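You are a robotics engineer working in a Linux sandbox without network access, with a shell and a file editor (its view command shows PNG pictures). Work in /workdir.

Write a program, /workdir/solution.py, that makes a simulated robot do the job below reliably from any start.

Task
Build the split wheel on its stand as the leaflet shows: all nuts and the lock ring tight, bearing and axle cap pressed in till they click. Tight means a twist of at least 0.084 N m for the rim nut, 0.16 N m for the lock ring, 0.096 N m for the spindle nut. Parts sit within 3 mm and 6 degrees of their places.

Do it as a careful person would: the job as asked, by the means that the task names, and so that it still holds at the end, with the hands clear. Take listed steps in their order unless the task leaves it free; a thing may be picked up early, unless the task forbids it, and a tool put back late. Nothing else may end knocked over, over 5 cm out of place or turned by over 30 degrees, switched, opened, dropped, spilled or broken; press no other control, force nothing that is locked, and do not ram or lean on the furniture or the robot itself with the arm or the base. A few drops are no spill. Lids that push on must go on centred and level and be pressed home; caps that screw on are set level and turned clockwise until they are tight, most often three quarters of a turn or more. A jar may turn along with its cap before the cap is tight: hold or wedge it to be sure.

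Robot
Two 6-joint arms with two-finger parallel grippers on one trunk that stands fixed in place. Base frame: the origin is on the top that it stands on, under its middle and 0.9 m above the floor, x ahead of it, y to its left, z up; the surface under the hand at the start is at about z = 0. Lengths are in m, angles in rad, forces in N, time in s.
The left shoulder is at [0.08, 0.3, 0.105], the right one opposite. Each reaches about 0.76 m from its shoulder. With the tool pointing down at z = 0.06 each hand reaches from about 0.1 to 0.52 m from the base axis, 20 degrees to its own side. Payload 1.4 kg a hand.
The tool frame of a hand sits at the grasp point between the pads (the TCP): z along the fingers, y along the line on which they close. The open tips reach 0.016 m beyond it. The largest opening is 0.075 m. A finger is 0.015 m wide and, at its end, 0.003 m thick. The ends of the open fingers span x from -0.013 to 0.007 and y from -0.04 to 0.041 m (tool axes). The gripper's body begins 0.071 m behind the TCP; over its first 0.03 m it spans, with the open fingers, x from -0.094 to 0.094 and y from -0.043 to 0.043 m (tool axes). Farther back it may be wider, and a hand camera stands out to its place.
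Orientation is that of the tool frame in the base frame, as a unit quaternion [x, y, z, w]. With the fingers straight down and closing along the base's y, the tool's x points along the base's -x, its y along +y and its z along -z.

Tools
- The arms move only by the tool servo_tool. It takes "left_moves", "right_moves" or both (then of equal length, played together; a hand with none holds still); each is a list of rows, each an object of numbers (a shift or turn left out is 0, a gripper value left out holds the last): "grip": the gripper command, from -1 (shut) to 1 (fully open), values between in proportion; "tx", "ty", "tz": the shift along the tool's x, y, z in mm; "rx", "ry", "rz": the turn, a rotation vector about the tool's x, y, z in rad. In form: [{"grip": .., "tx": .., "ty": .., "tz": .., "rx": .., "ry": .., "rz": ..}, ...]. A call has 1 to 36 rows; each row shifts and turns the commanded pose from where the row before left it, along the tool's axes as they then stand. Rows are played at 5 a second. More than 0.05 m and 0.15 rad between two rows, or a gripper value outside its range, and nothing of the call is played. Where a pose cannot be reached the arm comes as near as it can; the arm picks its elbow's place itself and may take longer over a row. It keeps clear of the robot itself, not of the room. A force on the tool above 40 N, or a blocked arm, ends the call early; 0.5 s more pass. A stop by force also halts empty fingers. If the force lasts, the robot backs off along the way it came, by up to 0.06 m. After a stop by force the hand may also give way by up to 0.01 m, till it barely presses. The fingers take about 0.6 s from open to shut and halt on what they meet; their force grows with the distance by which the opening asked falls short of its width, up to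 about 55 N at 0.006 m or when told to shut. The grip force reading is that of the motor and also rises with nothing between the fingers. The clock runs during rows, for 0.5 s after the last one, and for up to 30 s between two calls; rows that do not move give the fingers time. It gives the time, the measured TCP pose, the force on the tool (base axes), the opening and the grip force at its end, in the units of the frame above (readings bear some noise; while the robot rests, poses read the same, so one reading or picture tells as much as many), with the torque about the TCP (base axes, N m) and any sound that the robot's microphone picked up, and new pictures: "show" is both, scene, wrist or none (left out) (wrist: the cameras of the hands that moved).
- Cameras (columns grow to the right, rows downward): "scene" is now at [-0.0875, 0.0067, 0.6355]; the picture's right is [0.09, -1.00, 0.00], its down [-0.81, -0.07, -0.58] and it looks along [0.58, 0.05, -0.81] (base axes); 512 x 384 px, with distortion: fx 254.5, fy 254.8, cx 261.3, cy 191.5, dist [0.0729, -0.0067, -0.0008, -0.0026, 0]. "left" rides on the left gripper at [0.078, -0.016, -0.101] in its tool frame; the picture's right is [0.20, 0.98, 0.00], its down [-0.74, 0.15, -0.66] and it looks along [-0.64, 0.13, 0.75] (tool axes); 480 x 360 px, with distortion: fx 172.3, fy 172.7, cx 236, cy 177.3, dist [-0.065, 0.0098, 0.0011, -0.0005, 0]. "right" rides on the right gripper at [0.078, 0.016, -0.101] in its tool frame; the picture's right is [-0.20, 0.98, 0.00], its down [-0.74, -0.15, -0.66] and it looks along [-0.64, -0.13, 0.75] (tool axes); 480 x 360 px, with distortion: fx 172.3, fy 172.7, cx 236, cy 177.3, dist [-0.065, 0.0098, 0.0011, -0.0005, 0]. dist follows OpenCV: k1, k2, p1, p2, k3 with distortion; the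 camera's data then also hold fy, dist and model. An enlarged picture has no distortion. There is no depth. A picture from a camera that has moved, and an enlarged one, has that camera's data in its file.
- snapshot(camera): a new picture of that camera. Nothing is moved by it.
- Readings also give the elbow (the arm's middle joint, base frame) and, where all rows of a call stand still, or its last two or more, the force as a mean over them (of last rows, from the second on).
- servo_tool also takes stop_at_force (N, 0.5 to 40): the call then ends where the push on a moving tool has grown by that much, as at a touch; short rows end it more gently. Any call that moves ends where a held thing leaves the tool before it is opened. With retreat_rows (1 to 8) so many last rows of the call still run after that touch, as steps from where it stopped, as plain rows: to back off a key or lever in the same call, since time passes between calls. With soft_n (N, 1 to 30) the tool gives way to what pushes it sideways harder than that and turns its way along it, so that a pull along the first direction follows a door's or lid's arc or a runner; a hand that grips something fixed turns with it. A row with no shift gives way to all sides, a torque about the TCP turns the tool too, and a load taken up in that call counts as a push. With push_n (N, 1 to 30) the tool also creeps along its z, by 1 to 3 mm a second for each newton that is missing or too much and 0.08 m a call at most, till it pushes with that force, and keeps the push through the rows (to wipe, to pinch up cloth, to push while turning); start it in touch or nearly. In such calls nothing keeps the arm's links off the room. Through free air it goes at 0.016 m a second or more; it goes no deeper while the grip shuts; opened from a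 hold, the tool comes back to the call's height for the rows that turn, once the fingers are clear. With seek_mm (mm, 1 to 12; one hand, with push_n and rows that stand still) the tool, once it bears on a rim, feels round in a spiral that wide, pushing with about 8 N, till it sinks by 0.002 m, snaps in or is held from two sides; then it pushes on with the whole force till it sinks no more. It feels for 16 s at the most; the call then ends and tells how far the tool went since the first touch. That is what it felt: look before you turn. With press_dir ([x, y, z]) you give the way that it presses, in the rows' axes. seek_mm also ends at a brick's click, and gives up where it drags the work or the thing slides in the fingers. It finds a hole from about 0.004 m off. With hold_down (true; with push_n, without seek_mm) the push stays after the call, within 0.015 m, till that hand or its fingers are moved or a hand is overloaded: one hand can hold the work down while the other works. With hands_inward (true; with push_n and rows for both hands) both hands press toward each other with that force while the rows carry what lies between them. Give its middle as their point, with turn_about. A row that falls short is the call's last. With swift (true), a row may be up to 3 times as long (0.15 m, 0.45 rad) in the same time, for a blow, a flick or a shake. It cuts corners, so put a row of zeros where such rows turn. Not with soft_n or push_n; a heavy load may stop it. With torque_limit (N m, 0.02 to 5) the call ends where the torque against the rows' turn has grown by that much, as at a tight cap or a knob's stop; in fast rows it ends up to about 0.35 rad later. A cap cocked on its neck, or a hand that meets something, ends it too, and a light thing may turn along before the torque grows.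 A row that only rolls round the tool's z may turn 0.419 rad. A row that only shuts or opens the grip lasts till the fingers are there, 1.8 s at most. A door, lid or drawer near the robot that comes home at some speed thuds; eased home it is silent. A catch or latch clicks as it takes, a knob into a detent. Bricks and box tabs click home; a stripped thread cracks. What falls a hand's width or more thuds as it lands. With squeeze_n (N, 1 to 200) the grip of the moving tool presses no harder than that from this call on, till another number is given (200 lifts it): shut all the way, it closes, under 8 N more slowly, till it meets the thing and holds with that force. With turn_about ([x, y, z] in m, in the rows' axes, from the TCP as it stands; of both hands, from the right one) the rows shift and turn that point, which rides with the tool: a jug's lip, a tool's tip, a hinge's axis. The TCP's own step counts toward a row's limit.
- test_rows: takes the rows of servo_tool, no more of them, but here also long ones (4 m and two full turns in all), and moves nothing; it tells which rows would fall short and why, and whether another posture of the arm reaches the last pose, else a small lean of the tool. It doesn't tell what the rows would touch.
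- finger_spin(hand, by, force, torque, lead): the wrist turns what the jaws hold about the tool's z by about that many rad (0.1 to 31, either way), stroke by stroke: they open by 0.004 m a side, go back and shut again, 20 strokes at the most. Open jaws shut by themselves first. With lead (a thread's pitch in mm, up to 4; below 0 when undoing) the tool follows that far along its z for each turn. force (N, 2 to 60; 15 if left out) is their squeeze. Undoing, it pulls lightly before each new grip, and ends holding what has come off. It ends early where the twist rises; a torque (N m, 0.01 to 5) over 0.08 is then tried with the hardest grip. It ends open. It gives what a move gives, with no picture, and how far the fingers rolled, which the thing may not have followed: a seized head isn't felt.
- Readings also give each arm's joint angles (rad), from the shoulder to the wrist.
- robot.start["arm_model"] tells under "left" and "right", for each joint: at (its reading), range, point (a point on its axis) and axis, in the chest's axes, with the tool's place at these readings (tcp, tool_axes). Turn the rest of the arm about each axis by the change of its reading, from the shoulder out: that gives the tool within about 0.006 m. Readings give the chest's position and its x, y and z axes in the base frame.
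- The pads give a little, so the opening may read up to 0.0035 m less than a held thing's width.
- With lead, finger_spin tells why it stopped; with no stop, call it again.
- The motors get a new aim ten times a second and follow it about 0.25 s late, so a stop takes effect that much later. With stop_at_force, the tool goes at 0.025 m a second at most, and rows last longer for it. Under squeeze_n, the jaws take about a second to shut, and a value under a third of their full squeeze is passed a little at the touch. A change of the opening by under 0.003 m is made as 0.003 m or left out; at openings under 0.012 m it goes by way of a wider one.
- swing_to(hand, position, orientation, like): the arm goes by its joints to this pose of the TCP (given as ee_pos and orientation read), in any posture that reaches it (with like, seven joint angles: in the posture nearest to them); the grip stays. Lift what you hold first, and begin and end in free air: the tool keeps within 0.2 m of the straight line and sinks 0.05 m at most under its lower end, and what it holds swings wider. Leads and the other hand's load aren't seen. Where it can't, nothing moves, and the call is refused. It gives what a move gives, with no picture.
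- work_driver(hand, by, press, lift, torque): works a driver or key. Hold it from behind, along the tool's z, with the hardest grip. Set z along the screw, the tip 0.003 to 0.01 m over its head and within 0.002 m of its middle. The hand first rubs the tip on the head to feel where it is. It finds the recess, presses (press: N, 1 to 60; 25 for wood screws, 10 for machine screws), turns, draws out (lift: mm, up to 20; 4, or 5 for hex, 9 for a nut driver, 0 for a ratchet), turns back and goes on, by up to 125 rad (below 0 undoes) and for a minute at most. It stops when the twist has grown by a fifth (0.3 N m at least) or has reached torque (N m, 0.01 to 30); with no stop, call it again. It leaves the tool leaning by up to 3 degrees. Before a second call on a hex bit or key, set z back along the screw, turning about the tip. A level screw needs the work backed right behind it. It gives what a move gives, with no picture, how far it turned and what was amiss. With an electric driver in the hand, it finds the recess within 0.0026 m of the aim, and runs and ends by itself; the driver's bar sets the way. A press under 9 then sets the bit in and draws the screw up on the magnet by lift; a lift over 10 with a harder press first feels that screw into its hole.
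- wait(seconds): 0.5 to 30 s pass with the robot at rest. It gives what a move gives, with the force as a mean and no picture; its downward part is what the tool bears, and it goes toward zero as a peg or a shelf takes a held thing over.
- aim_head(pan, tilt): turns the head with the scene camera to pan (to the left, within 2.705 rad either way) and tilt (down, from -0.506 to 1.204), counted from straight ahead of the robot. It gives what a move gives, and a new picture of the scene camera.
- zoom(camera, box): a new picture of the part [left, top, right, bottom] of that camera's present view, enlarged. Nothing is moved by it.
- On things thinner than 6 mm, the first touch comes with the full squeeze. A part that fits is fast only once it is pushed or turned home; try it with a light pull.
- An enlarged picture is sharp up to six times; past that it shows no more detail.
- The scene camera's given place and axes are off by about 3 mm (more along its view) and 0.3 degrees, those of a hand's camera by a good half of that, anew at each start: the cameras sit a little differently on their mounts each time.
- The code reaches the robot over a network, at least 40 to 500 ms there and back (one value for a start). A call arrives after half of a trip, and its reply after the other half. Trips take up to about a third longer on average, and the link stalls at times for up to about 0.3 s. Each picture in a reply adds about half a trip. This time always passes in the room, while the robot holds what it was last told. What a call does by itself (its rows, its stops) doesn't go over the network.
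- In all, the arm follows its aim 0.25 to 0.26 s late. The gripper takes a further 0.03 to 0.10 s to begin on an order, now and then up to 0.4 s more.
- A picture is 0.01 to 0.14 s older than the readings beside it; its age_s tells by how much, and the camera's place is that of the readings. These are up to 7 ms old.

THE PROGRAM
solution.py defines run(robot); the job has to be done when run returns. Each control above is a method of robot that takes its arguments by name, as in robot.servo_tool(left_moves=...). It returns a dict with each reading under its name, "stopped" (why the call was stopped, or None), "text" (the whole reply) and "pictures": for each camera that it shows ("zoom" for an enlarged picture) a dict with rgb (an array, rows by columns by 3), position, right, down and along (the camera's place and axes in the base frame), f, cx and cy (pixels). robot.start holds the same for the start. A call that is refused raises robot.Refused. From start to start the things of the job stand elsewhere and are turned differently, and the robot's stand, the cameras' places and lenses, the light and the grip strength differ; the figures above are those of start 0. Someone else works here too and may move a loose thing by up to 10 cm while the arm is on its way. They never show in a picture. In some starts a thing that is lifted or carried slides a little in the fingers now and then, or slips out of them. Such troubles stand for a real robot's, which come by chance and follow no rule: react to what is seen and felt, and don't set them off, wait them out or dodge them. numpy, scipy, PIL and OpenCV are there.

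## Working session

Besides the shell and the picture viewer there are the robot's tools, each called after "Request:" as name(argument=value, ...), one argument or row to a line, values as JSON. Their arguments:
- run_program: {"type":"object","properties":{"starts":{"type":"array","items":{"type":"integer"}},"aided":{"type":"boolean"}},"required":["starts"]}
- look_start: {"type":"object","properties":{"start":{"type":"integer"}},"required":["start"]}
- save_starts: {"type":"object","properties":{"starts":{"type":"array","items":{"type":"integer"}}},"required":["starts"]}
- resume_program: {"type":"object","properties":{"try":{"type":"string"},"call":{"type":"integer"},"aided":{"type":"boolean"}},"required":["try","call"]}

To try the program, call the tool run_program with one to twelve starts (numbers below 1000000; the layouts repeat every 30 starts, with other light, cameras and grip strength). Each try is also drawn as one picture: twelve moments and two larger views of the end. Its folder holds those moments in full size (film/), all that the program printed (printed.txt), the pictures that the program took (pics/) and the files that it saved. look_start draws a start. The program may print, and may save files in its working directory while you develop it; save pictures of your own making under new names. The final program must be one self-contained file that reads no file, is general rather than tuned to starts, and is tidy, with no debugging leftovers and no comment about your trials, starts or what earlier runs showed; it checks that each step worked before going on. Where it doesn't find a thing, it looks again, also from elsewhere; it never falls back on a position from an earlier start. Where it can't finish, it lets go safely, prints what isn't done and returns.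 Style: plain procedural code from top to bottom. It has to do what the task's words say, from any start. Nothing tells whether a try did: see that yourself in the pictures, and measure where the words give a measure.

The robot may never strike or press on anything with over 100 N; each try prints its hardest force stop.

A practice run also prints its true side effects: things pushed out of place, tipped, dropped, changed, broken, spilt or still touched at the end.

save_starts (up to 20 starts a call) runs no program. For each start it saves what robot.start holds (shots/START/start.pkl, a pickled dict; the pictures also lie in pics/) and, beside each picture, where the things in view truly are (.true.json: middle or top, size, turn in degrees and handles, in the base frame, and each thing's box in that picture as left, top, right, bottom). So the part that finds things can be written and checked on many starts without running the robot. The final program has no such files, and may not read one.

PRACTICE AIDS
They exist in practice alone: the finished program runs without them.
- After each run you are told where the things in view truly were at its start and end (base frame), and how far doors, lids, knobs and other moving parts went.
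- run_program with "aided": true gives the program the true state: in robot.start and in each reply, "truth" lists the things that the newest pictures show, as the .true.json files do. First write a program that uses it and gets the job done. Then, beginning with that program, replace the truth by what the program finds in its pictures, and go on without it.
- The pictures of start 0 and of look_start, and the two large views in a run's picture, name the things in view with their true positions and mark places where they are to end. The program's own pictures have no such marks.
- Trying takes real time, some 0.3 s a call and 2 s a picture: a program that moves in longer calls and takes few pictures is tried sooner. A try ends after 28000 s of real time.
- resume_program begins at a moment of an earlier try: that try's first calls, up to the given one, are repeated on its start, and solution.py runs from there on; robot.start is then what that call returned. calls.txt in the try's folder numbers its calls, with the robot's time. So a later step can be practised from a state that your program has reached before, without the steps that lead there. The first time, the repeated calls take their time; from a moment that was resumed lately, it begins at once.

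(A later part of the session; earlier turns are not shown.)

Request:
run_program(
  starts=[0,1,2,3,4,5,6,7,8,9,10,11],
  aided=true,
)

```text
start 0: the program ran to its end; ended at 739 s after 399 calls; force stops 0; side effects: none; picture: runs/014_start0/film.png
truly, at the start (base frame, m): solid tyre middle [0.324, 0.294, 0.028], turned -90.0 degrees; outer rim middle [0.352, -0.178, 0.019], turned -90.0 degrees; rim washer middle [0.272, 0.422, 0.019], turned -90.0 degrees; rim washer middle [0.312, 0.422, 0.019], turned -90.0 degrees; rim washer middle [0.352, 0.422, 0.019], turned -90.0 degrees; disc spacer middle [0.244, -0.01, 0.013], turned -90.0 degrees; brake rotor middle [0.262, -0.279, 0.024], turned -90.0 degrees; spacer tube middle [0.24, -0.158, 0.028], turned -90.0 degrees; axle spacer middle [0.308, -0.07, 0.014], turned -90.0 degrees; wide washer middle [0.23, 0.176, 0.02], turned -90.0 degrees; rim nut middle [0.36, -0.018, 0.014], turned -90.0 degrees; rim nut middle [0.36, -0.062, 0.014], turned -90.0 degrees; rim nut middle [0.402, -0.018, 0.014], turned -90.0 degrees; rim nut middle [0.402, -0.062, 0.014], turned -90.0 degrees; lock ring middle [0.244, -0.08, 0.014], turned -90.0 degrees; hub bearing middle [0.308, -0.022, 0.013], turned -90.0 degrees
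truly, at the end (base frame, m): solid tyre middle [0.314, 0.093, 0.047], turned -87.0 degrees; outer rim middle [0.313, 0.093, 0.069], turned -91.0 degrees; rim washer middle [0.272, 0.422, 0.019], turned -90.0 degrees; rim washer middle [0.312, 0.422, 0.019], turned -90.0 degrees; rim washer middle [0.352, 0.422, 0.019], turned -90.0 degrees; brake rotor middle [0.314, 0.092, 0.091], turned -58.0 degrees; axle spacer middle [0.314, 0.093, 0.11], turned -74.0 degrees; wide washer middle [0.314, 0.093, 0.117], turned -119.0 degrees; rim nut middle [0.36, -0.018, 0.014], turned -90.0 degrees; rim nut middle [0.36, -0.062, 0.014], turned -90.0 degrees; rim nut middle [0.402, -0.018, 0.014], turned -90.0 degrees; rim nut middle [0.402, -0.062, 0.014], turned -90.0 degrees; lock ring middle [0.314, 0.092, 0.1], turned 38.0 degrees; hub bearing middle [0.314, 0.092, 0.101], turned -119.0 degrees; spindle nut middle [0.314, 0.092, 0.123], turned 75.0 degrees; axle cap middle [0.314, 0.092, 0.135], turned -91.0 degrees
end 399 739.0

start 1: the program ran to its end; ended at 739 s after 392 calls; force stops 0; side effects: none; picture: runs/014_start1/film.png
truly, at the start (base frame, m): solid tyre middle [0.324, 0.294, 0.028], turned -90.0 degrees; outer rim middle [0.352, -0.178, 0.019], turned -90.0 degrees; rim washer middle [0.272, 0.422, 0.019], turned -90.0 degrees; rim washer middle [0.312, 0.422, 0.019], turned -90.0 degrees; rim washer middle [0.352, 0.422, 0.019], turned -90.0 degrees; disc spacer middle [0.244, -0.01, 0.013], turned -90.0 degrees; brake rotor middle [0.262, -0.279, 0.024], turned -90.0 degrees; spacer tube middle [0.24, -0.158, 0.028], turned -90.0 degrees; axle spacer middle [0.308, -0.07, 0.014], turned -90.0 degrees; wide washer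 middle [0.23, 0.176, 0.02], turned -90.0 degrees; rim nut middle [0.36, -0.018, 0.014], turned -90.0 degrees; rim nut middle [0.36, -0.062, 0.014], turned -90.0 degrees; rim nut middle [0.402, -0.018, 0.014], turned -90.0 degrees; rim nut middle [0.402, -0.062, 0.014], turned -90.0 degrees; lock ring middle [0.244, -0.08, 0.014], turned -90.0 degrees; hub bearing middle [0.308, -0.022, 0.013], turned -90.0 degrees
truly, at the end (base frame, m): solid tyre middle [0.314, 0.093, 0.047], turned -86.0 degrees; outer rim middle [0.314, 0.093, 0.069], turned -90.0 degrees; rim washer middle [0.272, 0.422, 0.019], turned -90.0 degrees; rim washer middle [0.312, 0.422, 0.019], turned -90.0 degrees; rim washer middle [0.352, 0.422, 0.019], turned -90.0 degrees; brake rotor middle [0.314, 0.093, 0.091], turned -59.0 degrees; axle spacer middle [0.313, 0.093, 0.11], turned -41.0 degrees; wide washer middle [0.314, 0.093, 0.117], turned -121.0 degrees; rim nut middle [0.36, -0.018, 0.014], turned -90.0 degrees; rim nut middle [0.36, -0.062, 0.014], turned -90.0 degrees; rim nut middle [0.402, -0.018, 0.014], turned -90.0 degrees; lock ring middle [0.314, 0.092, 0.1], turned 8.0 degrees; hub bearing middle [0.314, 0.092, 0.101], turned -120.0 degrees; spindle nut middle [0.314, 0.092, 0.123], turned -30.0 degrees; axle cap middle [0.402, 0.186, 0.016], turned -90.0 degrees; wheel hub bearing middle [0.26, -0.56, 0.041], slid to 0.0 (shut 0.0, open 0.007)
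truly, parts that move: wheel hub bearing slides from 0 (shut) to 7 (open) mm: 0 at the start, 0 to 0 on the way, 0 at the end
197 Trouble with the spacer tube: the pose was out of reach.
end 392 739.4

start 2: the program ran to its end; ended at 764 s after 378 calls; force stops 0; side effects: none; picture: runs/014_start2/film.png
truly, at the start (base frame, m): solid tyre middle [0.324, 0.294, 0.028], turned -90.0 degrees; outer rim middle [0.352, -0.178, 0.019], turned -90.0 degrees; rim washer middle [0.272, 0.422, 0.019], turned -90.0 degrees; rim washer middle [0.312, 0.422, 0.019], turned -90.0 degrees; rim washer middle [0.352, 0.422, 0.019], turned -90.0 degrees; rim washer middle [0.392, 0.422, 0.019], turned -90.0 degrees; disc spacer middle [0.244, -0.01, 0.013], turned -90.0 degrees; brake rotor middle [0.262, -0.279, 0.024], turned -90.0 degrees; spacer tube middle [0.24, -0.158, 0.028], turned -90.0 degrees; axle spacer middle [0.308, -0.07, 0.014], turned -90.0 degrees; wide washer middle [0.23, 0.176, 0.02], turned -90.0 degrees; rim nut middle [0.36, -0.062, 0.014], turned -90.0 degrees; rim nut middle [0.402, -0.018, 0.014], turned -90.0 degrees; rim nut middle [0.402, -0.062, 0.014], turned -90.0 degrees; lock ring middle [0.244, -0.08, 0.014], turned -90.0 degrees; hub bearing middle [0.308, -0.022, 0.013], turned -90.0 degrees
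truly, at the end (base frame, m): solid tyre middle [0.315, 0.093, 0.047], turned -122.0 degrees; outer rim middle [0.314, 0.092, 0.069], turned -90.0 degrees; rim washer middle [0.272, 0.422, 0.019], turned -90.0 degrees; rim washer middle [0.312, 0.422, 0.019], turned -90.0 degrees; rim washer middle [0.352, 0.422, 0.019], turned -90.0 degrees; rim washer middle [0.392, 0.422, 0.019], turned -90.0 degrees; brake rotor middle [0.314, 0.093, 0.091], turned -58.0 degrees; axle spacer middle [0.315, 0.093, 0.11], turned -76.0 degrees; wide washer middle [0.314, 0.093, 0.117], turned -75.0 degrees; rim nut middle [0.36, -0.018, 0.014], turned -90.0 degrees; rim nut middle [0.36, -0.062, 0.014], turned -90.0 degrees; rim nut middle [0.402, -0.018, 0.014], turned -90.0 degrees; rim nut middle [0.402, -0.062, 0.014], turned -90.0 degrees; lock ring middle [0.314, 0.092, 0.1], turned -37.0 degrees; hub bearing middle [0.314, 0.092, 0.101], turned -122.0 degrees; spindle nut middle [0.314, 0.092, 0.123], turned 15.0 degrees
end 378 763.6

start 3: the program ran to its end; ended at 710 s after 369 calls; force stops 0; side effects: none; picture: runs/014_start3/film.png
truly, at the start (base frame, m): solid tyre middle [0.324, 0.294, 0.028], turned -90.0 degrees; outer rim middle [0.352, -0.178, 0.019], turned -90.0 degrees; rim washer middle [0.272, 0.422, 0.019], turned -90.0 degrees; rim washer middle [0.312, 0.422, 0.019], turned -90.0 degrees; rim washer middle [0.352, 0.422, 0.019], turned -90.0 degrees; disc spacer middle [0.244, -0.01, 0.013], turned -90.0 degrees; brake rotor middle [0.262, -0.279, 0.024], turned -90.0 degrees; spacer tube middle [0.24, -0.158, 0.028], turned -90.0 degrees; axle spacer middle [0.308, -0.07, 0.014], turned -90.0 degrees; wide washer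 middle [0.23, 0.176, 0.02], turned -90.0 degrees; rim nut middle [0.36, -0.062, 0.014], turned -90.0 degrees; rim nut middle [0.402, -0.018, 0.014], turned -90.0 degrees; rim nut middle [0.402, -0.062, 0.014], turned -90.0 degrees; lock ring middle [0.244, -0.08, 0.014], turned -90.0 degrees; hub bearing middle [0.308, -0.022, 0.013], turned -90.0 degrees; spindle nut middle [0.219, 0.114, 0.014], turned -90.0 degrees
truly, at the end (base frame, m): solid tyre middle [0.314, 0.093, 0.047], turned -88.0 degrees; outer rim middle [0.313, 0.093, 0.069], turned -90.0 degrees; rim washer middle [0.272, 0.422, 0.019], turned -90.0 degrees; rim washer middle [0.312, 0.422, 0.019], turned -90.0 degrees; rim washer middle [0.352, 0.422, 0.019], turned -90.0 degrees; brake rotor middle [0.314, 0.093, 0.091], turned -62.0 degrees; axle spacer middle [0.314, 0.093, 0.11], turned -75.0 degrees; wide washer middle [0.314, 0.093, 0.117], turned -120.0 degrees; rim nut middle [0.36, -0.018, 0.014], turned -90.0 degrees; rim nut middle [0.36, -0.062, 0.014], turned -90.0 degrees; rim nut middle [0.402, -0.018, 0.014], turned -90.0 degrees; lock ring middle [0.314, 0.092, 0.1], turned 23.0 degrees; hub bearing middle [0.314, 0.092, 0.101], turned -123.0 degrees; spindle nut middle [0.314, 0.092, 0.123], turned 75.0 degrees; axle cap middle [0.402, 0.186, 0.016], turned -90.0 degrees; wheel hub bearing middle [0.26, -0.56, 0.041], slid to 0.0 (shut 0.0, open 0.007)
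truly, parts that move: wheel hub bearing slides from 0 (shut) to 7 (open) mm: 0 at the start, 0 to 0 on the way, 0 at the end
end 369 710.2

start 4: the program ran to its end; ended at 772 s after 375 calls; force stops 0; side effects: wheel axle nut is still touched; picture: runs/014_start4/film.png
truly, at the start (base frame, m): solid tyre middle [0.324, 0.294, 0.028], turned -90.0 degrees; outer rim middle [0.352, -0.178, 0.019], turned -90.0 degrees; rim washer middle [0.272, 0.422, 0.019], turned -90.0 degrees; rim washer middle [0.312, 0.422, 0.019], turned -90.0 degrees; rim washer middle [0.352, 0.422, 0.019], turned -90.0 degrees; rim washer middle [0.392, 0.422, 0.019], turned -90.0 degrees; disc spacer middle [0.244, -0.01, 0.013], turned -90.0 degrees; brake rotor middle [0.262, -0.279, 0.024], turned -90.0 degrees; spacer tube middle [0.24, -0.158, 0.028], turned -90.0 degrees; axle spacer middle [0.308, -0.07, 0.014], turned -90.0 degrees; wide washer middle [0.23, 0.176, 0.02], turned -90.0 degrees; rim nut middle [0.36, -0.062, 0.014], turned -90.0 degrees; rim nut middle [0.402, -0.018, 0.014], turned -90.0 degrees; rim nut middle [0.402, -0.062, 0.014], turned -90.0 degrees; lock ring middle [0.244, -0.08, 0.014], turned -90.0 degrees; hub bearing middle [0.308, -0.022, 0.013], turned -90.0 degrees
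truly, at the end (base frame, m): solid tyre middle [0.314, 0.093, 0.047], turned -119.0 degrees; outer rim middle [0.314, 0.093, 0.069], turned -91.0 degrees; rim washer middle [0.272, 0.422, 0.019], turned -90.0 degrees; rim washer middle [0.312, 0.422, 0.019], turned -90.0 degrees; rim washer middle [0.352, 0.422, 0.019], turned -90.0 degrees; rim washer middle [0.392, 0.422, 0.019], turned -90.0 degrees; brake rotor middle [0.315, 0.092, 0.091], turned -59.0 degrees; axle spacer middle [0.314, 0.093, 0.11], turned -61.0 degrees; wide washer middle [0.314, 0.093, 0.117], turned -75.0 degrees; rim nut middle [0.36, -0.062, 0.014], turned -90.0 degrees; rim nut middle [0.402, -0.018, 0.014], turned -90.0 degrees; rim nut middle [0.402, -0.062, 0.014], turned -90.0 degrees; lock ring middle [0.314, 0.092, 0.1], turned -37.0 degrees; hub bearing middle [0.314, 0.092, 0.101], turned -123.0 degrees; spindle nut middle [0.314, 0.092, 0.13], turned 121.0 degrees; axle cap middle [0.402, 0.186, 0.016], turned -90.0 degrees
20 Trouble with the spindle nut: it is not where it was.
world, arm, aims_for(arm, q), opening, swift=pace > 0.145, **options)
  File "solution.py", line 2193, in play
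    r=_play(world,arm,aims,opening,**k)
  File "solution.py", line 976, in play
    reply = ask(world, "servo_tool", **{arm.name + "_moves": rows}, **options)
  File "solution.py", line 2256, in ask
    if D.time>LIMIT+70: raise Late()
                        ^^^^^^^^^^^^
<run_path>.Late

end 375 772.2

start 5: the program ran to its end; ended at 773 s after 452 calls; force stops 0; side effects: wheel axle washer is still touched; picture: runs/014_start5/film.png
truly, at the start (base frame, m): solid tyre middle [0.324, 0.294, 0.028], turned -90.0 degrees; outer rim middle [0.352, -0.178, 0.019], turned -90.0 degrees; rim washer middle [0.272, 0.422, 0.019], turned -90.0 degrees; rim washer middle [0.312, 0.422, 0.019], turned -90.0 degrees; rim washer middle [0.352, 0.422, 0.019], turned -90.0 degrees; disc spacer middle [0.244, -0.01, 0.013], turned -90.0 degrees; brake rotor middle [0.262, -0.279, 0.024], turned -90.0 degrees; spacer tube middle [0.24, -0.158, 0.028], turned -90.0 degrees; axle spacer middle [0.308, -0.07, 0.014], turned -90.0 degrees; wide washer middle [0.23, 0.176, 0.02], turned -90.0 degrees; rim nut middle [0.36, -0.062, 0.014], turned -90.0 degrees; rim nut middle [0.402, -0.018, 0.014], turned -90.0 degrees; rim nut middle [0.402, -0.062, 0.014], turned -90.0 degrees; lock ring middle [0.244, -0.08, 0.014], turned -90.0 degrees; hub bearing middle [0.308, -0.022, 0.013], turned -90.0 degrees; spindle nut middle [0.219, 0.114, 0.014], turned -90.0 degrees
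truly, at the end (base frame, m): solid tyre middle [0.314, 0.093, 0.047], turned -122.0 degrees; outer rim middle [0.314, 0.093, 0.069], turned -91.0 degrees; rim washer middle [0.272, 0.422, 0.019], turned -90.0 degrees; rim washer middle [0.312, 0.422, 0.019], turned -90.0 degrees; rim washer middle [0.352, 0.422, 0.019], turned -90.0 degrees; brake rotor middle [0.314, 0.092, 0.091], turned -44.0 degrees; axle spacer middle [0.311, -0.004, 0.014], turned -89.0 degrees; wide washer middle [0.313, 0.092, 0.143], turned -61.0 degrees; rim nut middle [0.402, -0.018, 0.014], turned -90.0 degrees; lock ring middle [0.314, 0.092, 0.1], turned -37.0 degrees; hub bearing middle [0.314, 0.092, 0.101], turned -134.0 degrees; spindle nut middle [0.235, 0.383, 0.014], turned 60.0 degrees; axle cap middle [0.402, 0.186, 0.016], turned -90.0 degrees; inner rim middle [0.314, 0.092, 0.075], turned -91.0 degrees; wheel kit board middle [0.314, 0.054, 0.013], turned -90.0 degrees; wheel leaflet middle [0.482, 0.03, 0.149], turned -90.0 degrees
truly, parts that move: wheel hub bearing slides from 0 (shut) to 7 (open) mm: 0 at the start, 0 to 0 on the way, 0 at the end
67 Trouble with the outer rim: it slipped out of the fingers.
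222 Trouble with the spacer tube: it slipped out of the fingers.
288 Trouble with the axle spacer: it is not where it was.
291 Trouble with the axle spacer: it can't be reached.
305 Trouble with the axle spacer: it can't be reached.
320 Trouble with the axle spacer: it can't be reached.
334 Trouble with the axle spacer: it can't be reached.
349 Trouble with the axle spacer: it can't be reached.
363 Trouble with the axle spacer: it can't be reached.
365 Job G failed: the axle spacer is nowhere to be seen
385 Trouble with the wide washer: it has not gone down to its place.
412 Trouble with the wide washer: it has not gone down to its place.
439 Trouble with the wide washer: it has not gone down to its place.
^^^^^^^^^^^^^^^^^^^^^^^^
  File "solution.py", line 845, in look
    view = take_picture(world, arm, np.vstack(points), least)
  File "solution.py", line 773, in take_picture
    reply = ask(world, "zoom", camera=arm.name, box=zoom_box(arm.lens, camera, points, least))
  File "solution.py", line 2256, in ask
    if D.time>LIMIT+70: raise Late()
                        ^^^^^^^^^^^^
<run_path>.Late

end 452 773.4

start 6: the program ran to its end; ended at 734 s after 371 calls; force stops 0; side effects: none; picture: runs/014_start6/film.png
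truly, at the start (base frame, m): solid tyre middle [0.324, 0.294, 0.028], turned -90.0 degrees; outer rim middle [0.352, -0.178, 0.019], turned -90.0 degrees; rim washer middle [0.272, 0.422, 0.019], turned -90.0 degrees; rim washer middle [0.312, 0.422, 0.019], turned -90.0 degrees; rim washer middle [0.352, 0.422, 0.019], turned -90.0 degrees; rim washer middle [0.392, 0.422, 0.019], turned -90.0 degrees; disc spacer middle [0.244, -0.01, 0.013], turned -90.0 degrees; brake rotor middle [0.262, -0.279, 0.024], turned -90.0 degrees; spacer tube middle [0.24, -0.158, 0.028], turned -90.0 degrees; axle spacer middle [0.308, -0.07, 0.014], turned -90.0 degrees; wide washer middle [0.23, 0.176, 0.02], turned -90.0 degrees; rim nut middle [0.36, -0.018, 0.014], turned -90.0 degrees; rim nut middle [0.36, -0.062, 0.014], turned -90.0 degrees; rim nut middle [0.402, -0.018, 0.014], turned -90.0 degrees; rim nut middle [0.402, -0.062, 0.014], turned -90.0 degrees; lock ring middle [0.244, -0.08, 0.014], turned -90.0 degrees
truly, at the end (base frame, m): solid tyre middle [0.314, 0.091, 0.047], turned -137.0 degrees; outer rim middle [0.314, 0.092, 0.069], turned -90.0 degrees; rim washer middle [0.349, 0.056, 0.069], turned -166.0 degrees; rim washer middle [0.349, 0.128, 0.069], turned -166.0 degrees; rim washer middle [0.279, 0.057, 0.069], turned -164.0 degrees; rim washer middle [0.279, 0.127, 0.069], turned -119.0 degrees; disc spacer middle [0.244, -0.01, 0.013], turned -90.0 degrees; brake rotor middle [0.262, -0.279, 0.024], turned -90.0 degrees; spacer tube middle [0.24, -0.158, 0.028], turned -90.0 degrees; axle spacer middle [0.308, -0.07, 0.014], turned -90.0 degrees; wide washer middle [0.23, 0.176, 0.02], turned -90.0 degrees; rim nut middle [0.349, 0.056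, 0.075], turned -29.0 degrees; rim nut middle [0.402, -0.018, 0.014], turned -90.0 degrees; rim nut middle [0.35, 0.127, 0.075], turned -115.0 degrees; lock ring middle [0.244, -0.08, 0.014], turned -90.0 degrees; hub bearing middle [0.308, -0.022, 0.013], turned -90.0 degrees
34 Trouble with the tyre: it is not where it was.
end 371 734.1

start 7: the program ran to its end; ended at 771 s after 364 calls; force stops 0; side effects: wheel nut is still touched; picture: runs/014_start7/film.png
truly, at the start (base frame, m): solid tyre middle [0.324, 0.294, 0.028], turned -90.0 degrees; outer rim middle [0.352, -0.178, 0.019], turned -90.0 degrees; rim washer middle [0.272, 0.422, 0.019], turned -90.0 degrees; rim washer middle [0.312, 0.422, 0.019], turned -90.0 degrees; rim washer middle [0.352, 0.422, 0.019], turned -90.0 degrees; rim washer middle [0.392, 0.422, 0.019], turned -90.0 degrees; disc spacer middle [0.244, -0.01, 0.013], turned -90.0 degrees; brake rotor middle [0.262, -0.279, 0.024], turned -90.0 degrees; spacer tube middle [0.24, -0.158, 0.028], turned -90.0 degrees; axle spacer middle [0.308, -0.07, 0.014], turned -90.0 degrees; wide washer middle [0.23, 0.176, 0.02], turned -90.0 degrees; rim nut middle [0.36, -0.018, 0.014], turned -90.0 degrees; rim nut middle [0.36, -0.062, 0.014], turned -90.0 degrees; rim nut middle [0.402, -0.018, 0.014], turned -90.0 degrees; rim nut middle [0.402, -0.062, 0.014], turned -90.0 degrees; lock ring middle [0.244, -0.08, 0.014], turned -90.0 degrees
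truly, at the end (base frame, m): solid tyre middle [0.314, 0.093, 0.047], turned -123.0 degrees; outer rim middle [0.314, 0.093, 0.069], turned -90.0 degrees; rim washer middle [0.279, 0.127, 0.069], turned -91.0 degrees; rim washer middle [0.349, 0.057, 0.069], turned -180.0 degrees; rim washer middle [0.278, 0.057, 0.069], turned -150.0 degrees; rim washer middle [0.35, 0.127, 0.069], turned 149.0 degrees; disc spacer middle [0.244, -0.01, 0.013], turned -90.0 degrees; brake rotor middle [0.262, -0.279, 0.024], turned -90.0 degrees; spacer tube middle [0.24, -0.158, 0.028], turned -90.0 degrees; axle spacer middle [0.308, -0.07, 0.014], turned -90.0 degrees; wide washer middle [0.23, 0.176, 0.02], turned -90.0 degrees; rim nut middle [0.36, -0.018, 0.014], turned -90.0 degrees; rim nut middle [0.278, 0.057, 0.075], turned -60.0 degrees; rim nut middle [0.279, 0.128, 0.078], turned 15.0 degrees; rim nut middle [0.35, 0.127, 0.075], turned -121.0 degrees; lock ring middle [0.244, -0.08, 0.014], turned -90.0 degrees
world, arm, aims_for(arm, q), opening, swift=pace > 0.145, **options)
  File "solution.py", line 2193, in play
    r=_play(world,arm,aims,opening,**k)
  File "solution.py", line 976, in play
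    reply = ask(world, "servo_tool", **{arm.name + "_moves": rows}, **options)
  File "solution.py", line 2256, in ask
    if D.time>LIMIT+70: raise Late()
                        ^^^^^^^^^^^^
<run_path>.Late

end 364 771.1

start 8: the program ran to its end; ended at 718 s after 350 calls; force stops 0; side effects: none; picture: runs/014_start8/film.png
truly, at the start (base frame, m): solid tyre middle [0.324, 0.294, 0.028], turned -90.0 degrees; outer rim middle [0.352, -0.178, 0.019], turned -90.0 degrees; rim washer middle [0.272, 0.422, 0.019], turned -90.0 degrees; rim washer middle [0.312, 0.422, 0.019], turned -90.0 degrees; rim washer middle [0.352, 0.422, 0.019], turned -90.0 degrees; disc spacer middle [0.244, -0.01, 0.013], turned -90.0 degrees; brake rotor middle [0.262, -0.279, 0.024], turned -90.0 degrees; spacer tube middle [0.24, -0.158, 0.028], turned -90.0 degrees; axle spacer middle [0.308, -0.07, 0.014], turned -90.0 degrees; wide washer middle [0.23, 0.176, 0.02], turned -90.0 degrees; rim nut middle [0.36, -0.062, 0.014], turned -90.0 degrees; rim nut middle [0.402, -0.018, 0.014], turned -90.0 degrees; rim nut middle [0.402, -0.062, 0.014], turned -90.0 degrees; lock ring middle [0.244, -0.08, 0.014], turned -90.0 degrees; hub bearing middle [0.308, -0.022, 0.013], turned -90.0 degrees; spindle nut middle [0.219, 0.114, 0.014], turned -90.0 degrees
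truly, at the end (base frame, m): solid tyre middle [0.314, 0.092, 0.047], turned -86.0 degrees; outer rim middle [0.314, 0.092, 0.069], turned -91.0 degrees; rim washer middle [0.272, 0.422, 0.019], turned -90.0 degrees; rim washer middle [0.312, 0.422, 0.019], turned -90.0 degrees; rim washer middle [0.352, 0.422, 0.019], turned -90.0 degrees; brake rotor middle [0.313, 0.092, 0.091], turned -72.0 degrees; axle spacer middle [0.308, -0.07, 0.014], turned -90.0 degrees; wide washer middle [0.23, 0.176, 0.02], turned -90.0 degrees; rim nut middle [0.36, -0.018, 0.014], turned -90.0 degrees; rim nut middle [0.36, -0.062, 0.014], turned -90.0 degrees; rim nut middle [0.402, -0.018, 0.014], turned -90.0 degrees; lock ring middle [0.314, 0.092, 0.1], turned 8.0 degrees; hub bearing middle [0.314, 0.092, 0.101], turned -125.0 degrees; spindle nut middle [0.234, 0.383, 0.014], turned 60.0 degrees; axle cap middle [0.402, 0.186, 0.016], turned -90.0 degrees; wheel hub bearing middle [0.26, -0.56, 0.041], slid to 0.0 (shut 0.0, open 0.007)
truly, parts that move: wheel hub bearing slides from 0 (shut) to 7 (open) mm: 0 at the start, 0 to 0 on the way, 0 at the end
28 Trouble with the spindle nut: it slipped out of the fingers.
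53 Trouble with the tyre: it slipped out of the fingers.
91 Trouble with the outer rim: it slipped out of the fingers.
128 Trouble with the disc spacer: it slipped out of the fingers.
164 Trouble with the brake rotor: it slipped out of the fingers.
196 Trouble with the lock ring: it slipped out of the fingers.
259 Trouble with the spacer tube: it slipped out of the fingers.
299 Trouble with the hub bearing: it slipped out of the fingers.
end 350 718.1

start 9: the program ran to its end; ended at 598 s after 357 calls; force stops 0; side effects: none; picture: runs/014_start9/film.png
truly, at the start (base frame, m): solid tyre middle [0.324, 0.294, 0.028], turned -90.0 degrees; outer rim middle [0.352, -0.178, 0.019], turned -90.0 degrees; rim washer middle [0.272, 0.422, 0.019], turned -90.0 degrees; rim washer middle [0.312, 0.422, 0.019], turned -90.0 degrees; rim washer middle [0.352, 0.422, 0.019], turned -90.0 degrees; rim washer middle [0.392, 0.422, 0.019], turned -90.0 degrees; disc spacer middle [0.244, -0.01, 0.013], turned -90.0 degrees; brake rotor middle [0.262, -0.279, 0.024], turned -90.0 degrees; spacer tube middle [0.24, -0.158, 0.028], turned -90.0 degrees; axle spacer middle [0.308, -0.07, 0.014], turned -90.0 degrees; wide washer middle [0.23, 0.176, 0.02], turned -90.0 degrees; rim nut middle [0.36, -0.018, 0.014], turned -90.0 degrees; rim nut middle [0.36, -0.062, 0.014], turned -90.0 degrees; rim nut middle [0.402, -0.018, 0.014], turned -90.0 degrees; rim nut middle [0.402, -0.062, 0.014], turned -90.0 degrees; lock ring middle [0.244, -0.08, 0.014], turned -90.0 degrees
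truly, at the end (base frame, m): solid tyre middle [0.314, 0.093, 0.047], turned -122.0 degrees; outer rim middle [0.352, -0.178, 0.019], turned -90.0 degrees; rim washer middle [0.272, 0.422, 0.019], turned -90.0 degrees; rim washer middle [0.312, 0.422, 0.019], turned -90.0 degrees; rim washer middle [0.352, 0.422, 0.019], turned -90.0 degrees; rim washer middle [0.392, 0.422, 0.019], turned -90.0 degrees; disc spacer middle [0.244, -0.01, 0.013], turned -90.0 degrees; brake rotor middle [0.262, -0.279, 0.024], turned -90.0 degrees; axle spacer middle [0.314, 0.093, 0.11], turned -77.0 degrees; wide washer middle [0.314, 0.093, 0.117], turned -75.0 degrees; rim nut middle [0.36, -0.018, 0.014], turned -90.0 degrees; rim nut middle [0.402, -0.018, 0.014], turned -90.0 degrees; rim nut middle [0.402, -0.062, 0.014], turned -90.0 degrees; lock ring middle [0.244, -0.08, 0.014], turned -90.0 degrees; hub bearing middle [0.314, 0.092, 0.101], turned -121.0 degrees; spindle nut middle [0.314, 0.092, 0.123], turned 30.0 degrees
65 Trouble with the spacer tube: it slipped out of the fingers.
102 Trouble with the hub bearing: it slipped out of the fingers.
165 Trouble with the axle spacer: it slipped out of the fingers.
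198 Trouble with the wide washer: it slipped out of the fingers.
229 Trouble with the spindle nut: it slipped out of the fingers.
318 Trouble with the axle cap: it slipped out of the fingers.
end 357 597.9

start 10: the program ran to its end; ended at 693 s after 372 calls; force stops 0; side effects: none; picture: runs/014_start10/film.png
truly, at the start (base frame, m): solid tyre middle [0.324, 0.294, 0.028], turned -90.0 degrees; outer rim middle [0.352, -0.178, 0.019], turned -90.0 degrees; rim washer middle [0.272, 0.422, 0.019], turned -90.0 degrees; rim washer middle [0.312, 0.422, 0.019], turned -90.0 degrees; rim washer middle [0.352, 0.422, 0.019], turned -90.0 degrees; rim washer middle [0.392, 0.422, 0.019], turned -90.0 degrees; disc spacer middle [0.244, -0.01, 0.013], turned -90.0 degrees; brake rotor middle [0.262, -0.279, 0.024], turned -90.0 degrees; spacer tube middle [0.24, -0.158, 0.028], turned -90.0 degrees; wide washer middle [0.23, 0.176, 0.02], turned -90.0 degrees; rim nut middle [0.36, -0.018, 0.014], turned -90.0 degrees; rim nut middle [0.36, -0.062, 0.014], turned -90.0 degrees; rim nut middle [0.402, -0.018, 0.014], turned -90.0 degrees; rim nut middle [0.402, -0.062, 0.014], turned -90.0 degrees; lock ring middle [0.244, -0.08, 0.014], turned -90.0 degrees; hub bearing middle [0.308, -0.022, 0.013], turned -90.0 degrees
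truly, at the end (base frame, m): solid tyre middle [0.314, 0.093, 0.047], turned -121.0 degrees; outer rim middle [0.314, 0.093, 0.069], turned -90.0 degrees; rim washer middle [0.278, 0.058, 0.069], turned -177.0 degrees; rim washer middle [0.279, 0.128, 0.069], turned -92.0 degrees; rim washer middle [0.349, 0.057, 0.069], turned -167.0 degrees; rim washer middle [0.35, 0.127, 0.069], turned 164.0 degrees; disc spacer middle [0.244, -0.01, 0.013], turned -90.0 degrees; brake rotor middle [0.262, -0.279, 0.024], turned -90.0 degrees; spacer tube middle [0.24, -0.158, 0.028], turned -90.0 degrees; axle spacer middle [0.308, -0.07, 0.014], turned -90.0 degrees; wide washer middle [0.23, 0.176, 0.02], turned -90.0 degrees; rim nut middle [0.278, 0.057, 0.075], turned -116.0 degrees; rim nut middle [0.402, -0.062, 0.014], turned -90.0 degrees; lock ring middle [0.244, -0.08, 0.014], turned -90.0 degrees; hub bearing middle [0.308, -0.022, 0.013], turned -90.0 degrees; spindle nut middle [0.234, 0.385, 0.014], turned 60.0 degrees
95 Trouble with the rim washer: it slipped out of the fingers.
124 Trouble with the rim washer: it slipped out of the fingers.
153 Trouble with the rim washer: it slipped out of the fingers.
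180 Trouble with the rim washer: it slipped out of the fingers.
211 Trouble with the rim nut: it slipped out of the fingers.
288 Trouble with the rim nut: it slipped out of the fingers.
end 372 692.6

start 11: the program ran to its end; ended at 734 s after 311 calls; force stops 0; side effects: none; picture: runs/014_start11/film.png
truly, at the start (base frame, m): solid tyre middle [0.324, 0.294, 0.028], turned -90.0 degrees; outer rim middle [0.352, -0.178, 0.019], turned -90.0 degrees; rim washer middle [0.272, 0.422, 0.019], turned -90.0 degrees; rim washer middle [0.312, 0.422, 0.019], turned -90.0 degrees; rim washer middle [0.352, 0.422, 0.019], turned -90.0 degrees; disc spacer middle [0.244, -0.01, 0.013], turned -90.0 degrees; brake rotor middle [0.262, -0.279, 0.024], turned -90.0 degrees; spacer tube middle [0.24, -0.158, 0.028], turned -90.0 degrees; axle spacer middle [0.308, -0.07, 0.014], turned -90.0 degrees; wide washer middle [0.23, 0.176, 0.02], turned -90.0 degrees; rim nut middle [0.36, -0.018, 0.014], turned -90.0 degrees; rim nut middle [0.36, -0.062, 0.014], turned -90.0 degrees; rim nut middle [0.402, -0.018, 0.014], turned -90.0 degrees; rim nut middle [0.402, -0.062, 0.014], turned -90.0 degrees; lock ring middle [0.244, -0.08, 0.014], turned -90.0 degrees; hub bearing middle [0.308, -0.022, 0.013], turned -90.0 degrees
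truly, at the end (base frame, m): solid tyre middle [0.314, 0.092, 0.047], turned -88.0 degrees; outer rim middle [0.314, 0.092, 0.069], turned -90.0 degrees; rim washer middle [0.272, 0.422, 0.019], turned -90.0 degrees; rim washer middle [0.35, 0.127, 0.069], turned -173.0 degrees; rim washer middle [0.352, 0.422, 0.019], turned -90.0 degrees; disc spacer middle [0.314, 0.092, 0.082], turned 49.0 degrees; brake rotor middle [0.262, -0.279, 0.024], turned -90.0 degrees; axle spacer middle [0.308, -0.07, 0.014], turned -90.0 degrees; wide washer middle [0.23, 0.175, 0.02], turned -90.0 degrees; rim nut middle [0.36, -0.062, 0.014], turned -90.0 degrees; rim nut middle [0.402, -0.018, 0.014], turned -90.0 degrees; rim nut middle [0.402, -0.062, 0.014], turned -90.0 degrees; lock ring middle [0.244, -0.08, 0.014], turned -90.0 degrees; hub bearing middle [0.311, 0.001, 0.013], turned -152.0 degrees; spindle nut middle [0.234, 0.384, 0.014], turned 60.0 degrees; axle cap middle [0.402, 0.186, 0.016], turned -90.0 degrees
95 Trouble with the rim washer: it slipped out of the fingers.
131 Trouble with the disc spacer: it slipped out of the fingers.
171 Trouble with the spacer tube: it slipped out of the fingers.
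230 Trouble with the hub bearing: it slipped out of the fingers.
261 Trouble with the hub bearing: it is not where it was.
310 Job B^ failed: the hub bearing is nowhere to be seen
end 311 733.9
```

```bash
cd /workdir && python3 an.py 014
```

```text
== runs/014_start0
  18   38 spindle nut   27s shift1 look5 hi1 
  32   65 tyre          32s look10 hi1 lu2 l0/1.5
  53   98 outer rim     48s far1 look15 hi1 lu3 l28/2.2
  83  146 disc spacer   39s look12 hi1 lu2 l0/2.0
 108  185 brake rotor   37s look10 hi1 unpl1 lu2 l35/2.7
 129  222 lock ring    118s look18 hi5 unpl1 lu2 str9 tig4 l0/1.6
 193  340 spacer tube   40s look10 hi1 lu1 mv1 feel1 l16/2.1
 215  379 hub bearing   84s far2 look17 hi3 lu1 r28/5.8 {255 : snap}
 258  464 axle spacer   33s look9 hi1 lu1 l10/2.5
 278  497 wide washer   32s look9 hi1 lu1 l35/3.5
 298  529 spindle nut  147s look20 hi5 lu2 feel1 mv1 str12 tig1 l10/2.5
 364  677 axle cap      56s look13 hi2 unpl1 lu1 l42/4.8 {395 : snap}
== runs/014_start1
  18   39 spindle nut   27s shift1 look5 hi1 
  32   67 tyre          36s look11 hi1 lu2 l0/1.3
  55  103 outer rim     48s far1 look15 hi1 lu3 l28/2.2
  85  151 disc spacer   43s look12 hi1 lu2 l0/1.9
 110  194 brake rotor   35s look9 hi1 lu2 l35/2.7
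 129  228 lock ring    119s look15 hi6 unpl1 lu2 str11 tig7 l0/1.3
 196  347 spacer tube   45s look10 hi1 unpl1 lu1 l16/2.2 {197 reach} [197 the pose was out of reach.] l16/2.2
 221  392 hub bearing  103s far2 look22 hi3 lu1 r28/5.9 {273 : snap}
 276  495 axle spacer   35s look9 hi1 unpl1 lu1 l0/2.2
 296  530 wide washer   47s look13 hi1 lu1 l35/3.4
 324  576 spindle nut  155s look21 hi7 lu1 str12 tig1 l0/2.3
== runs/014_start2
  18   42 spindle nut   29s shift1 look5 hi1 
  32   72 tyre          42s look12 hi1 lu2 l10/1.7
  57  114 outer rim     57s look16 hi1 lu3 feel1 l28/2.2
  89  171 disc spacer   49s look12 hi1 lu2 l0/2.7
 114  220 brake rotor   45s look11 hi1 unpl1 lu2 l35/2.7
 137  265 lock ring    121s look20 hi6 unpl1 lu2 str7 tig2 l10/1.7
 195  386 spacer tube   46s look12 hi1 lu1 l16/2.2
 221  432 hub bearing   88s far2 look16 hi3 lu1 r28/5.9 {260 : snap}
 263  520 axle spacer   42s look11 hi1 lu1 l10/2.3
 287  562 wide washer   32s look8 hi1 lu1 l16/2.4
 305  594 spindle nut  163s look24 hi8 lu1 str12 tig1 l10/2.4
== runs/014_start3
  18   39 spindle nut   28s shift1 look5 hi1 
  32   67 tyre          37s look11 hi1 lu2 l0/1.5
  55  104 outer rim     54s far1 look16 hi1 lu3 l28/2.2
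  87  158 disc spacer   45s look12 hi1 lu2 l0/2.0
 112  202 brake rotor   47s look12 hi1 unpl1 lu2 l35/2.7
 137  249 lock ring    113s look15 hi5 unpl1 lu2 str9 tig5 l0/1.5
 196  362 spacer tube   38s look10 hi1 unpl1 lu1 l16/2.2
 218  400 hub bearing   97s far2 look20 hi3 unpl1 lu1 r28/5.9 {266 : snap}
 269  497 axle spacer   34s look9 hi1 lu1 l10/2.1
 289  532 wide washer   33s look9 hi1 lu1 l35/3.6
 309  565 spindle nut  138s look17 hi6 lu1 str12 tig1 l10/2.5
== runs/014_start4
  18   44 spindle nut   63s shift2 look7 loc1 hi1 [20 it is not where it was.]
  49  106 tyre          45s look12 hi1 lu2 l10/1.7
  74  151 outer rim     52s look14 hi1 lu3 l28/2.2
 102  203 disc spacer   59s look14 hi1 lu2 l0/3.0
 131  262 brake rotor   71s look17 hi1 lu2 l42/3.2
 166  333 lock ring    139s look20 hi6 unpl1 lu2 str8 tig4 l10/1.8
 231  472 spacer tube   46s look11 hi1 lu1 l16/2.2
 255  517 hub bearing  105s far2 look19 hi3 lu1 r28/5.9 {300 : snap}
 303  622 axle spacer   38s look9 hi1 lu1 l10/2.3
 323  661 wide washer   38s look9 hi1 lu1 l16/2.3
== runs/014_start5
  18   40 spindle nut   29s shift1 look5 hi1 
  32   69 tyre          38s look11 hi1 lu2 l10/1.6
  55  107 outer rim     71s look19 hi2 loc1 unpl2 lu3 l28/2.2 {67  in row 5 (left hand): the held thing left the tool; the commanded pos} [67 it slipped out of the finger] l22/1.8
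  96  178 disc spacer   40s look10 hi1 lu2 l0/2.2
 117  218 brake rotor   44s look11 hi1 unpl1 lu2 l35/2.7
 140  262 lock ring    140s look20 hi6 unpl1 lu2 feel1 str10 tig6 l10/1.6
 214  401 spacer tube   56s look13 hi2 loc1 lu1 mv1 l16/2.2 {222  in row 6 (left hand): the held thing left the tool; the commanded pos} {222 : thud | stopped in } [222 it slipped out of the finger] l16/2.2
 245  457 hub bearing   86s far2 look16 hi3 lu1 feel1 r28/5.9 {283 : snap}
 286  544 ob G failed:  82s look4 loc6 shift6 unpl2 l10/2.3 [288 it is not where it was.] [291 it can't be reached.] [305 it can't be reached.] [320 it can't be reached.] [334 it can't be reached.] [349 it can't be reached.] [363 it can't be reached.] [365 the axle spacer is nowhere t]
== runs/014_start6
  18   37 spindle nut   27s shift1 look5 hi1 
  32   64 tyre          46s look13 loc1 hi1 lu2 l0/1.5 [34 it is not where it was.] l0/1.5
  60  110 outer rim     46s far1 look14 hi1 lu3 l22/1.8
  88  156 rim washer    32s look9 hi1 lu1 l0/1.2
 108  188 rim washer    31s look8 hi1 lu1 mv1 l0/1.0
 126  219 rim nut      145s look19 hi7 lu1 str12 tig1 l0/4.4
 194  364 rim nut      159s look25 hi9 lu1 feel1 str12 tig1 l0/2.3
 270  523 rim washer    33s look8 hi1 lu1 l0/0.9
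 288  556 rim washer    36s look10 hi1 lu1 l0/1.0
 310  592 rim nut      136s look17 hi8 lu1 str12 tig1 l35/4.1
== runs/014_start7
  18   42 spindle nut   34s shift1 look6 hi1 
  34   76 tyre          45s look12 hi1 lu2 l10/1.6
  59  121 outer rim     54s look15 hi1 lu3 l28/2.2
  89  175 rim washer    39s look9 hi1 mv1 lu1 l0/1.0
 109  214 rim washer    38s look9 hi1 lu1 l0/0.9
 129  252 rim washer    33s look8 hi1 lu1 l0/1.1
 147  285 rim washer    38s look9 hi1 lu1 l0/1.1
 167  323 rim nut      155s look19 hi8 lu1 str12 tig1 l35/4.2
 232  478 rim nut      176s look21 hi10 unpl1 lu1 str18 tig1 l10/2.4
== runs/014_start8
  18   48 spindle nut   53s shift2 look9 hi2 loc1 [28 it slipped out of the finger]
  45  101 tyre          62s look14 hi2 loc1 lu2 l0/1.4 [53 it slipped out of the finger] l0/1.4
  79  163 outer rim     75s far1 look18 hi2 loc1 lu3 l22/1.8 [91 it slipped out of the finger] l22/1.7
 120  239 disc spacer   70s look15 hi2 loc1 lu2 l0/1.9 [128 it slipped out of the finger] l0/1.9
 156  308 brake rotor   65s look13 hi2 loc1 unpl2 lu2 l35/2.7 [164 it slipped out of the finger] l22/1.8
 188  373 lock ring    129s look17 hi6 loc1 unpl1 lu2 str7 tig2 l0/1.4 [196 it slipped out of the finger] l0/1.4
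 247  502 spacer tube   70s look15 hi2 loc1 unpl2 lu1 l16/2.2 [259 it slipped out of the finger] l10/2.2
 284  572 hub bearing  139s far2 look18 hi4 loc1 unpl1 lu1 r28/5.9 [299 it slipped out of the finger] r28/3.9 {346 : snap}
== runs/014_start9
  18   40 spindle nut   26s shift1 look5 hi1 
  32   66 tyre          38s look12 hi1 lu2 l10/1.8
  57  104 spacer tube   48s look12 hi2 loc1 lu1 l16/2.2 [65 it slipped out of the finger] l16/2.2
  88  152 hub bearing  117s far2 look21 hi4 loc1 lu1 feel1 r28/5.6 [102 it slipped out of the finger] r28/3.6 {154 : snap}
 157  268 axle spacer   48s look13 hi2 loc1 lu1 l10/2.6 [165 it slipped out of the finger] l10/2.6
 190  316 wide washer   43s look12 hi2 loc1 lu1 l22/2.0 [198 it slipped out of the finger] l22/2.0
 221  359 spindle nut  165s look23 hi9 loc1 lu1 str18 tig1 l10/2.7 [229 it slipped out of the finger] l10/2.7
 310  524 axle cap      69s look17 hi3 loc1 unpl2 lu1 l42/4.8 [318 it slipped out of the finger] l42/4.7 {353 : snap}
== runs/014_start10
  18   42 spindle nut   29s shift1 look5 hi1 
  32   71 tyre          44s look13 hi1 lu2 mv1 l10/1.6
  59  115 outer rim     47s look14 hi1 lu3 l28/2.2
  87  162 rim washer    48s look11 hi2 loc1 lu1 l0/1.0 [95 it slipped out of the finger] l0/1.0
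 116  210 rim washer    45s look11 hi2 loc1 lu1 l0/0.9 [124 it slipped out of the finger] l0/0.9
 145  255 rim washer    42s look10 hi2 loc1 lu1 l0/1.1 [153 it slipped out of the finger] l0/1.1
 172  297 rim washer    49s look12 hi2 loc1 mv1 lu1 l0/1.0 [180 it slipped out of the finger] l0/1.0
 203  346 rim nut      161s look23 hi9 loc1 lu1 str12 tig1 l0/4.6 [211 it slipped out of the finger] l0/6.0
 280  507 rim nut      177s look24 hi10 loc1 lu1 str18 tig1 l35/4.8 [288 it slipped out of the finger] l35/6.1
== runs/014_start11
  18   42 spindle nut   30s shift1 look5 hi1 
  32   72 tyre          39s look11 hi1 lu2 l0/1.4
  55  111 outer rim     54s far1 look15 hi1 unpl1 lu3 l22/1.8
  85  165 rim washer    61s look14 hi2 loc1 unpl2 lu1 l0/0.9 {94 : thud} [95 it slipped out of the finger] l0/1.9
 121  226 disc spacer   65s look14 hi2 loc1 lu2 l0/2.0 {130 : thud} [131 it slipped out of the finger] l0/1.9
 155  291 spacer tube  105s look22 hi3 loc1 shift1 unpl3 lu1 l16/2.1 {170 : thud} [171 it slipped out of the finger] l10/1.8
 210  396 ob B^ failed 329s far25 look32 hi1 loc2 shift1 unpl1 r28/5.6 [230 it slipped out of the finger] [261 it is not where it was.] [310 the hub bearing is nowhere t]
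```

```bash
cd /workdir && for s in 0 1 2 3 4 5 8 9; do echo == $s; grep -h "RESULT" runs/014_start$s/log.txt | cut -c13-150 | tail -n +4; done | cut -c1-130 | head -90
```

```text
== 0
RESULT disc spacer [0.33 0.06 -0.96 -1.2 0.27 14.7] TRUTH [314.0 93.0 82.0] t0 y-76.0
RESULT brake rotor [0.24 -0.10 -0.48 0.50 0.30 30.1] TRUTH [314.0 92.0 91.0] t0 y-57.0
RESULT lock ring [0.01 -0.03 0.55 0.09 0.09 134.2] TRUTH [314.0 92.0 100.0] t0 y38.0
RESULT spacer tube [-0.08 -0.19 0.49 0.44 -0.27 29.7] TRUTH [314.0 92.0 78.0] t0 y-60.0
RESULT hub bearing [-0.36 0.34 1.3 -0.00 -0.91 -30.2] TRUTH [314.0 92.0 101.0] t0 y-119.0
RESULT axle spacer [0.34 0.56 -0.07 -0.21 0.06 15.1] TRUTH [314.0 93.0 110.0] t0 y-74.0
RESULT wide washer [0.22 -0.06 0.38 0.07 1.5 -29.9] TRUTH [314.0 92.0 117.0] t0 y-119.0
RESULT spindle nut [0.04 0.04 0.49 -0.02 0.01 164.6] TRUTH 
RESULT axle cap [0.42 -0.21 0.17 0.35 0.27 0.09] TRUTH 
== 1
RESULT disc spacer [-0.54 -0.15 0.34 0.59 0.93 105.0] TRUTH [313.0 92.0 82.0] t0 y14.0
RESULT brake rotor [-0.09 0.18 -0.48 0.14 0.11 30.2] TRUTH [314.0 92.0 91.0] t0 y-58.0
RESULT lock ring [0.01 -0.02 0.67 -0.03 0.04 104.3] TRUTH [314.0 92.0 100.0] t0 y8.0
RESULT spacer tube [0.16 0.17 -0.35 -0.23 0.44 29.6] TRUTH [314.0 93.0 78.0] t0 y-59.0
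RESULT hub bearing [-0.31 -0.09 0.17 -0.90 -0.15 -30.2] TRUTH [314.0 92.0 101.0] t0 y-120.0
RESULT axle spacer [-0.05 0.65 -0.21 -0.19 -0.11 45.1] TRUTH [314.0 93.0 110.0] t0 y-41.0
RESULT wide washer [0.32 0.36 -0.16 -0.09 -0.33 -30.1] TRUTH [314.0 93.0 117.0] t0 y-121.0
RESULT spindle nut [0.06 0.04 0.59 -0.04 0.06 60.1] TRUTH 
== 2
RESULT disc spacer [0.32 0.33 -0.48 -0.21 0.86 165.1] TRUTH [314.0 92.0 82.0] t0 y76.0
RESULT brake rotor [0.55 0.60 -0.41 0.20 0.24 30.0] TRUTH [315.0 93.0 91.0] t0 y-57.0
RESULT lock ring [0.02 0.01 0.71 -0.04 0.05 59.2] TRUTH [314.0 92.0 100.0] t0 y-37.0
RESULT spacer tube [-0.07 -0.21 0.25 0.54 -0.15 29.9] TRUTH [314.0 92.0 78.0] t0 y-62.0
RESULT hub bearing [-0.39 -0.17 0.25 -1.4 0.30 -30.4] TRUTH 
RESULT axle spacer [0.49 0.26 0.55 -0.01 0.08 15.1] TRUTH [315.0 93.0 110.0] t0 y-76.0
RESULT wide washer [0.13 0.46 0.32 0.05 0.40 15.2] TRUTH [314.0 93.0 117.0] t0 y-75.0
RESULT spindle nut [-0.04 -0.00 0.58 -0.03 -0.03 104.2] TRUTH 
== 3
RESULT disc spacer [0.12 -0.08 -0.01 0.43 0.87 120.1] TRUTH [314.0 92.0 82.0] t0 y31.0
RESULT brake rotor [-0.03 0.46 -0.53 0.10 0.10 30.0] TRUTH [314.0 93.0 91.0] t0 y-61.0
RESULT lock ring [-0.00 0.01 0.74 0.12 0.04 119.2] TRUTH [314.0 92.0 100.0] t0 y23.0
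RESULT spacer tube [-0.02 -0.04 -0.51 0.09 -0.05 29.7] TRUTH [313.0 93.0 78.0] t0 y-60.0
RESULT hub bearing [-0.13 -0.09 -0.21 -0.76 -0.10 -29.8] TRUTH [314.0 92.0 101.0] t0 y-122.0
RESULT axle spacer [0.47 0.20 0.75 -0.01 -0.05 15.2] TRUTH [315.0 92.0 110.0] t0 y-75.0
RESULT wide washer [0.41 0.15 0.40 0.17 -0.06 -29.7] TRUTH [314.0 92.0 117.0] t0 y-120.0
RESULT spindle nut [-0.01 0.01 0.59 -0.02 -0.01 164.9] TRUTH 
== 4
RESULT disc spacer [0.66 -0.15 -0.32 -0.13 0.88 165.0] TRUTH [315.0 92.0 82.0] t0 y75.0
RESULT brake rotor [0.56 0.10 -0.19 0.44 0.39 29.9] TRUTH [315.0 92.0 91.0] t0 y-58.0
RESULT lock ring [0.01 0.06 0.84 -0.01 0.05 58.9] TRUTH [314.0 92.0 100.0] t0 y-37.0
RESULT spacer tube [0.17 0.21 -0.17 -0.28 0.50 29.8] TRUTH [314.0 93.0 78.0] t0 y-60.0
RESULT hub bearing [-0.39 -0.07 0.46 -0.79 -0.18 -29.9] TRUTH 
RESULT axle spacer [0.26 0.44 0.32 -0.20 -0.29 30.0] TRUTH [314.0 93.0 110.0] t0 y-61.0
RESULT wide washer [0.03 0.66 0.12 -0.19 0.24 14.9] TRUTH [314.0 93.0 117.0] t0 y-75.0
== 5
RESULT disc spacer [-0.28 0.17 -0.73 0.52 0.99 134.8] TRUTH [313.0 92.0 82.0] t0 y45.0
RESULT brake rotor [0.23 0.06 -0.56 -0.02 0.26 44.9] TRUTH [314.0 92.0 91.0] t0 y-43.0
RESULT lock ring [0.03 -0.02 0.63 0.13 -0.01 47.2] TRUTH [314.0 92.0 100.0] t0 y-37.0
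RESULT spacer tube [0.03 -0.08 0.65 0.24 0.10 30.0] TRUTH [314.0 92.0 78.0] t0 y-66.0
RESULT hub bearing [-0.40 -0.16 0.40 -0.57 -0.25 -44.5] TRUTH [314.0 92.0 101.0] t0 y-134.0
== 8
RESULT disc spacer [-0.46 0.07 -0.63 0.69 1.3 119.8] TRUTH [313.0 92.0 82.0] t0 y29.0
RESULT brake rotor [-0.39 -0.09 -0.32 0.38 0.25 15.1] TRUTH [313.0 92.0 91.0] t0 y-71.0
RESULT lock ring [0.00 -0.02 0.61 0.06 0.09 103.8] TRUTH [314.0 92.0 100.0] t0 y8.0
RESULT spacer tube [0.16 0.10 0.44 -0.05 0.44 29.8] TRUTH [314.0 92.0 78.0] t0 y-66.0
RESULT hub bearing [-0.29 0.04 0.39 -0.13 0.08 -29.5] TRUTH [314.0 92.0 101.0] t0 y-125.0
== 9
RESULT hub bearing [-0.63 0.22 1.2 0.11 -0.70 -29.2] TRUTH [314.0 92.0 101.0] t0 y-120.0
RESULT axle spacer [0.23 0.38 -0.43 -0.27 0.12 15.0] TRUTH [314.0 93.0 110.0] t0 y-77.0
RESULT wide washer [0.24 0.20 0.64 0.08 0.11 15.2] TRUTH [315.0 92.0 117.0] t0 y-75.0
RESULT spindle nut [0.07 0.08 0.63 -0.03 0.04 -0.48] TRUTH 
RESULT axle cap [-0.63 0.27 2.3 0.01 0.36 14.9] TRUTH 
```

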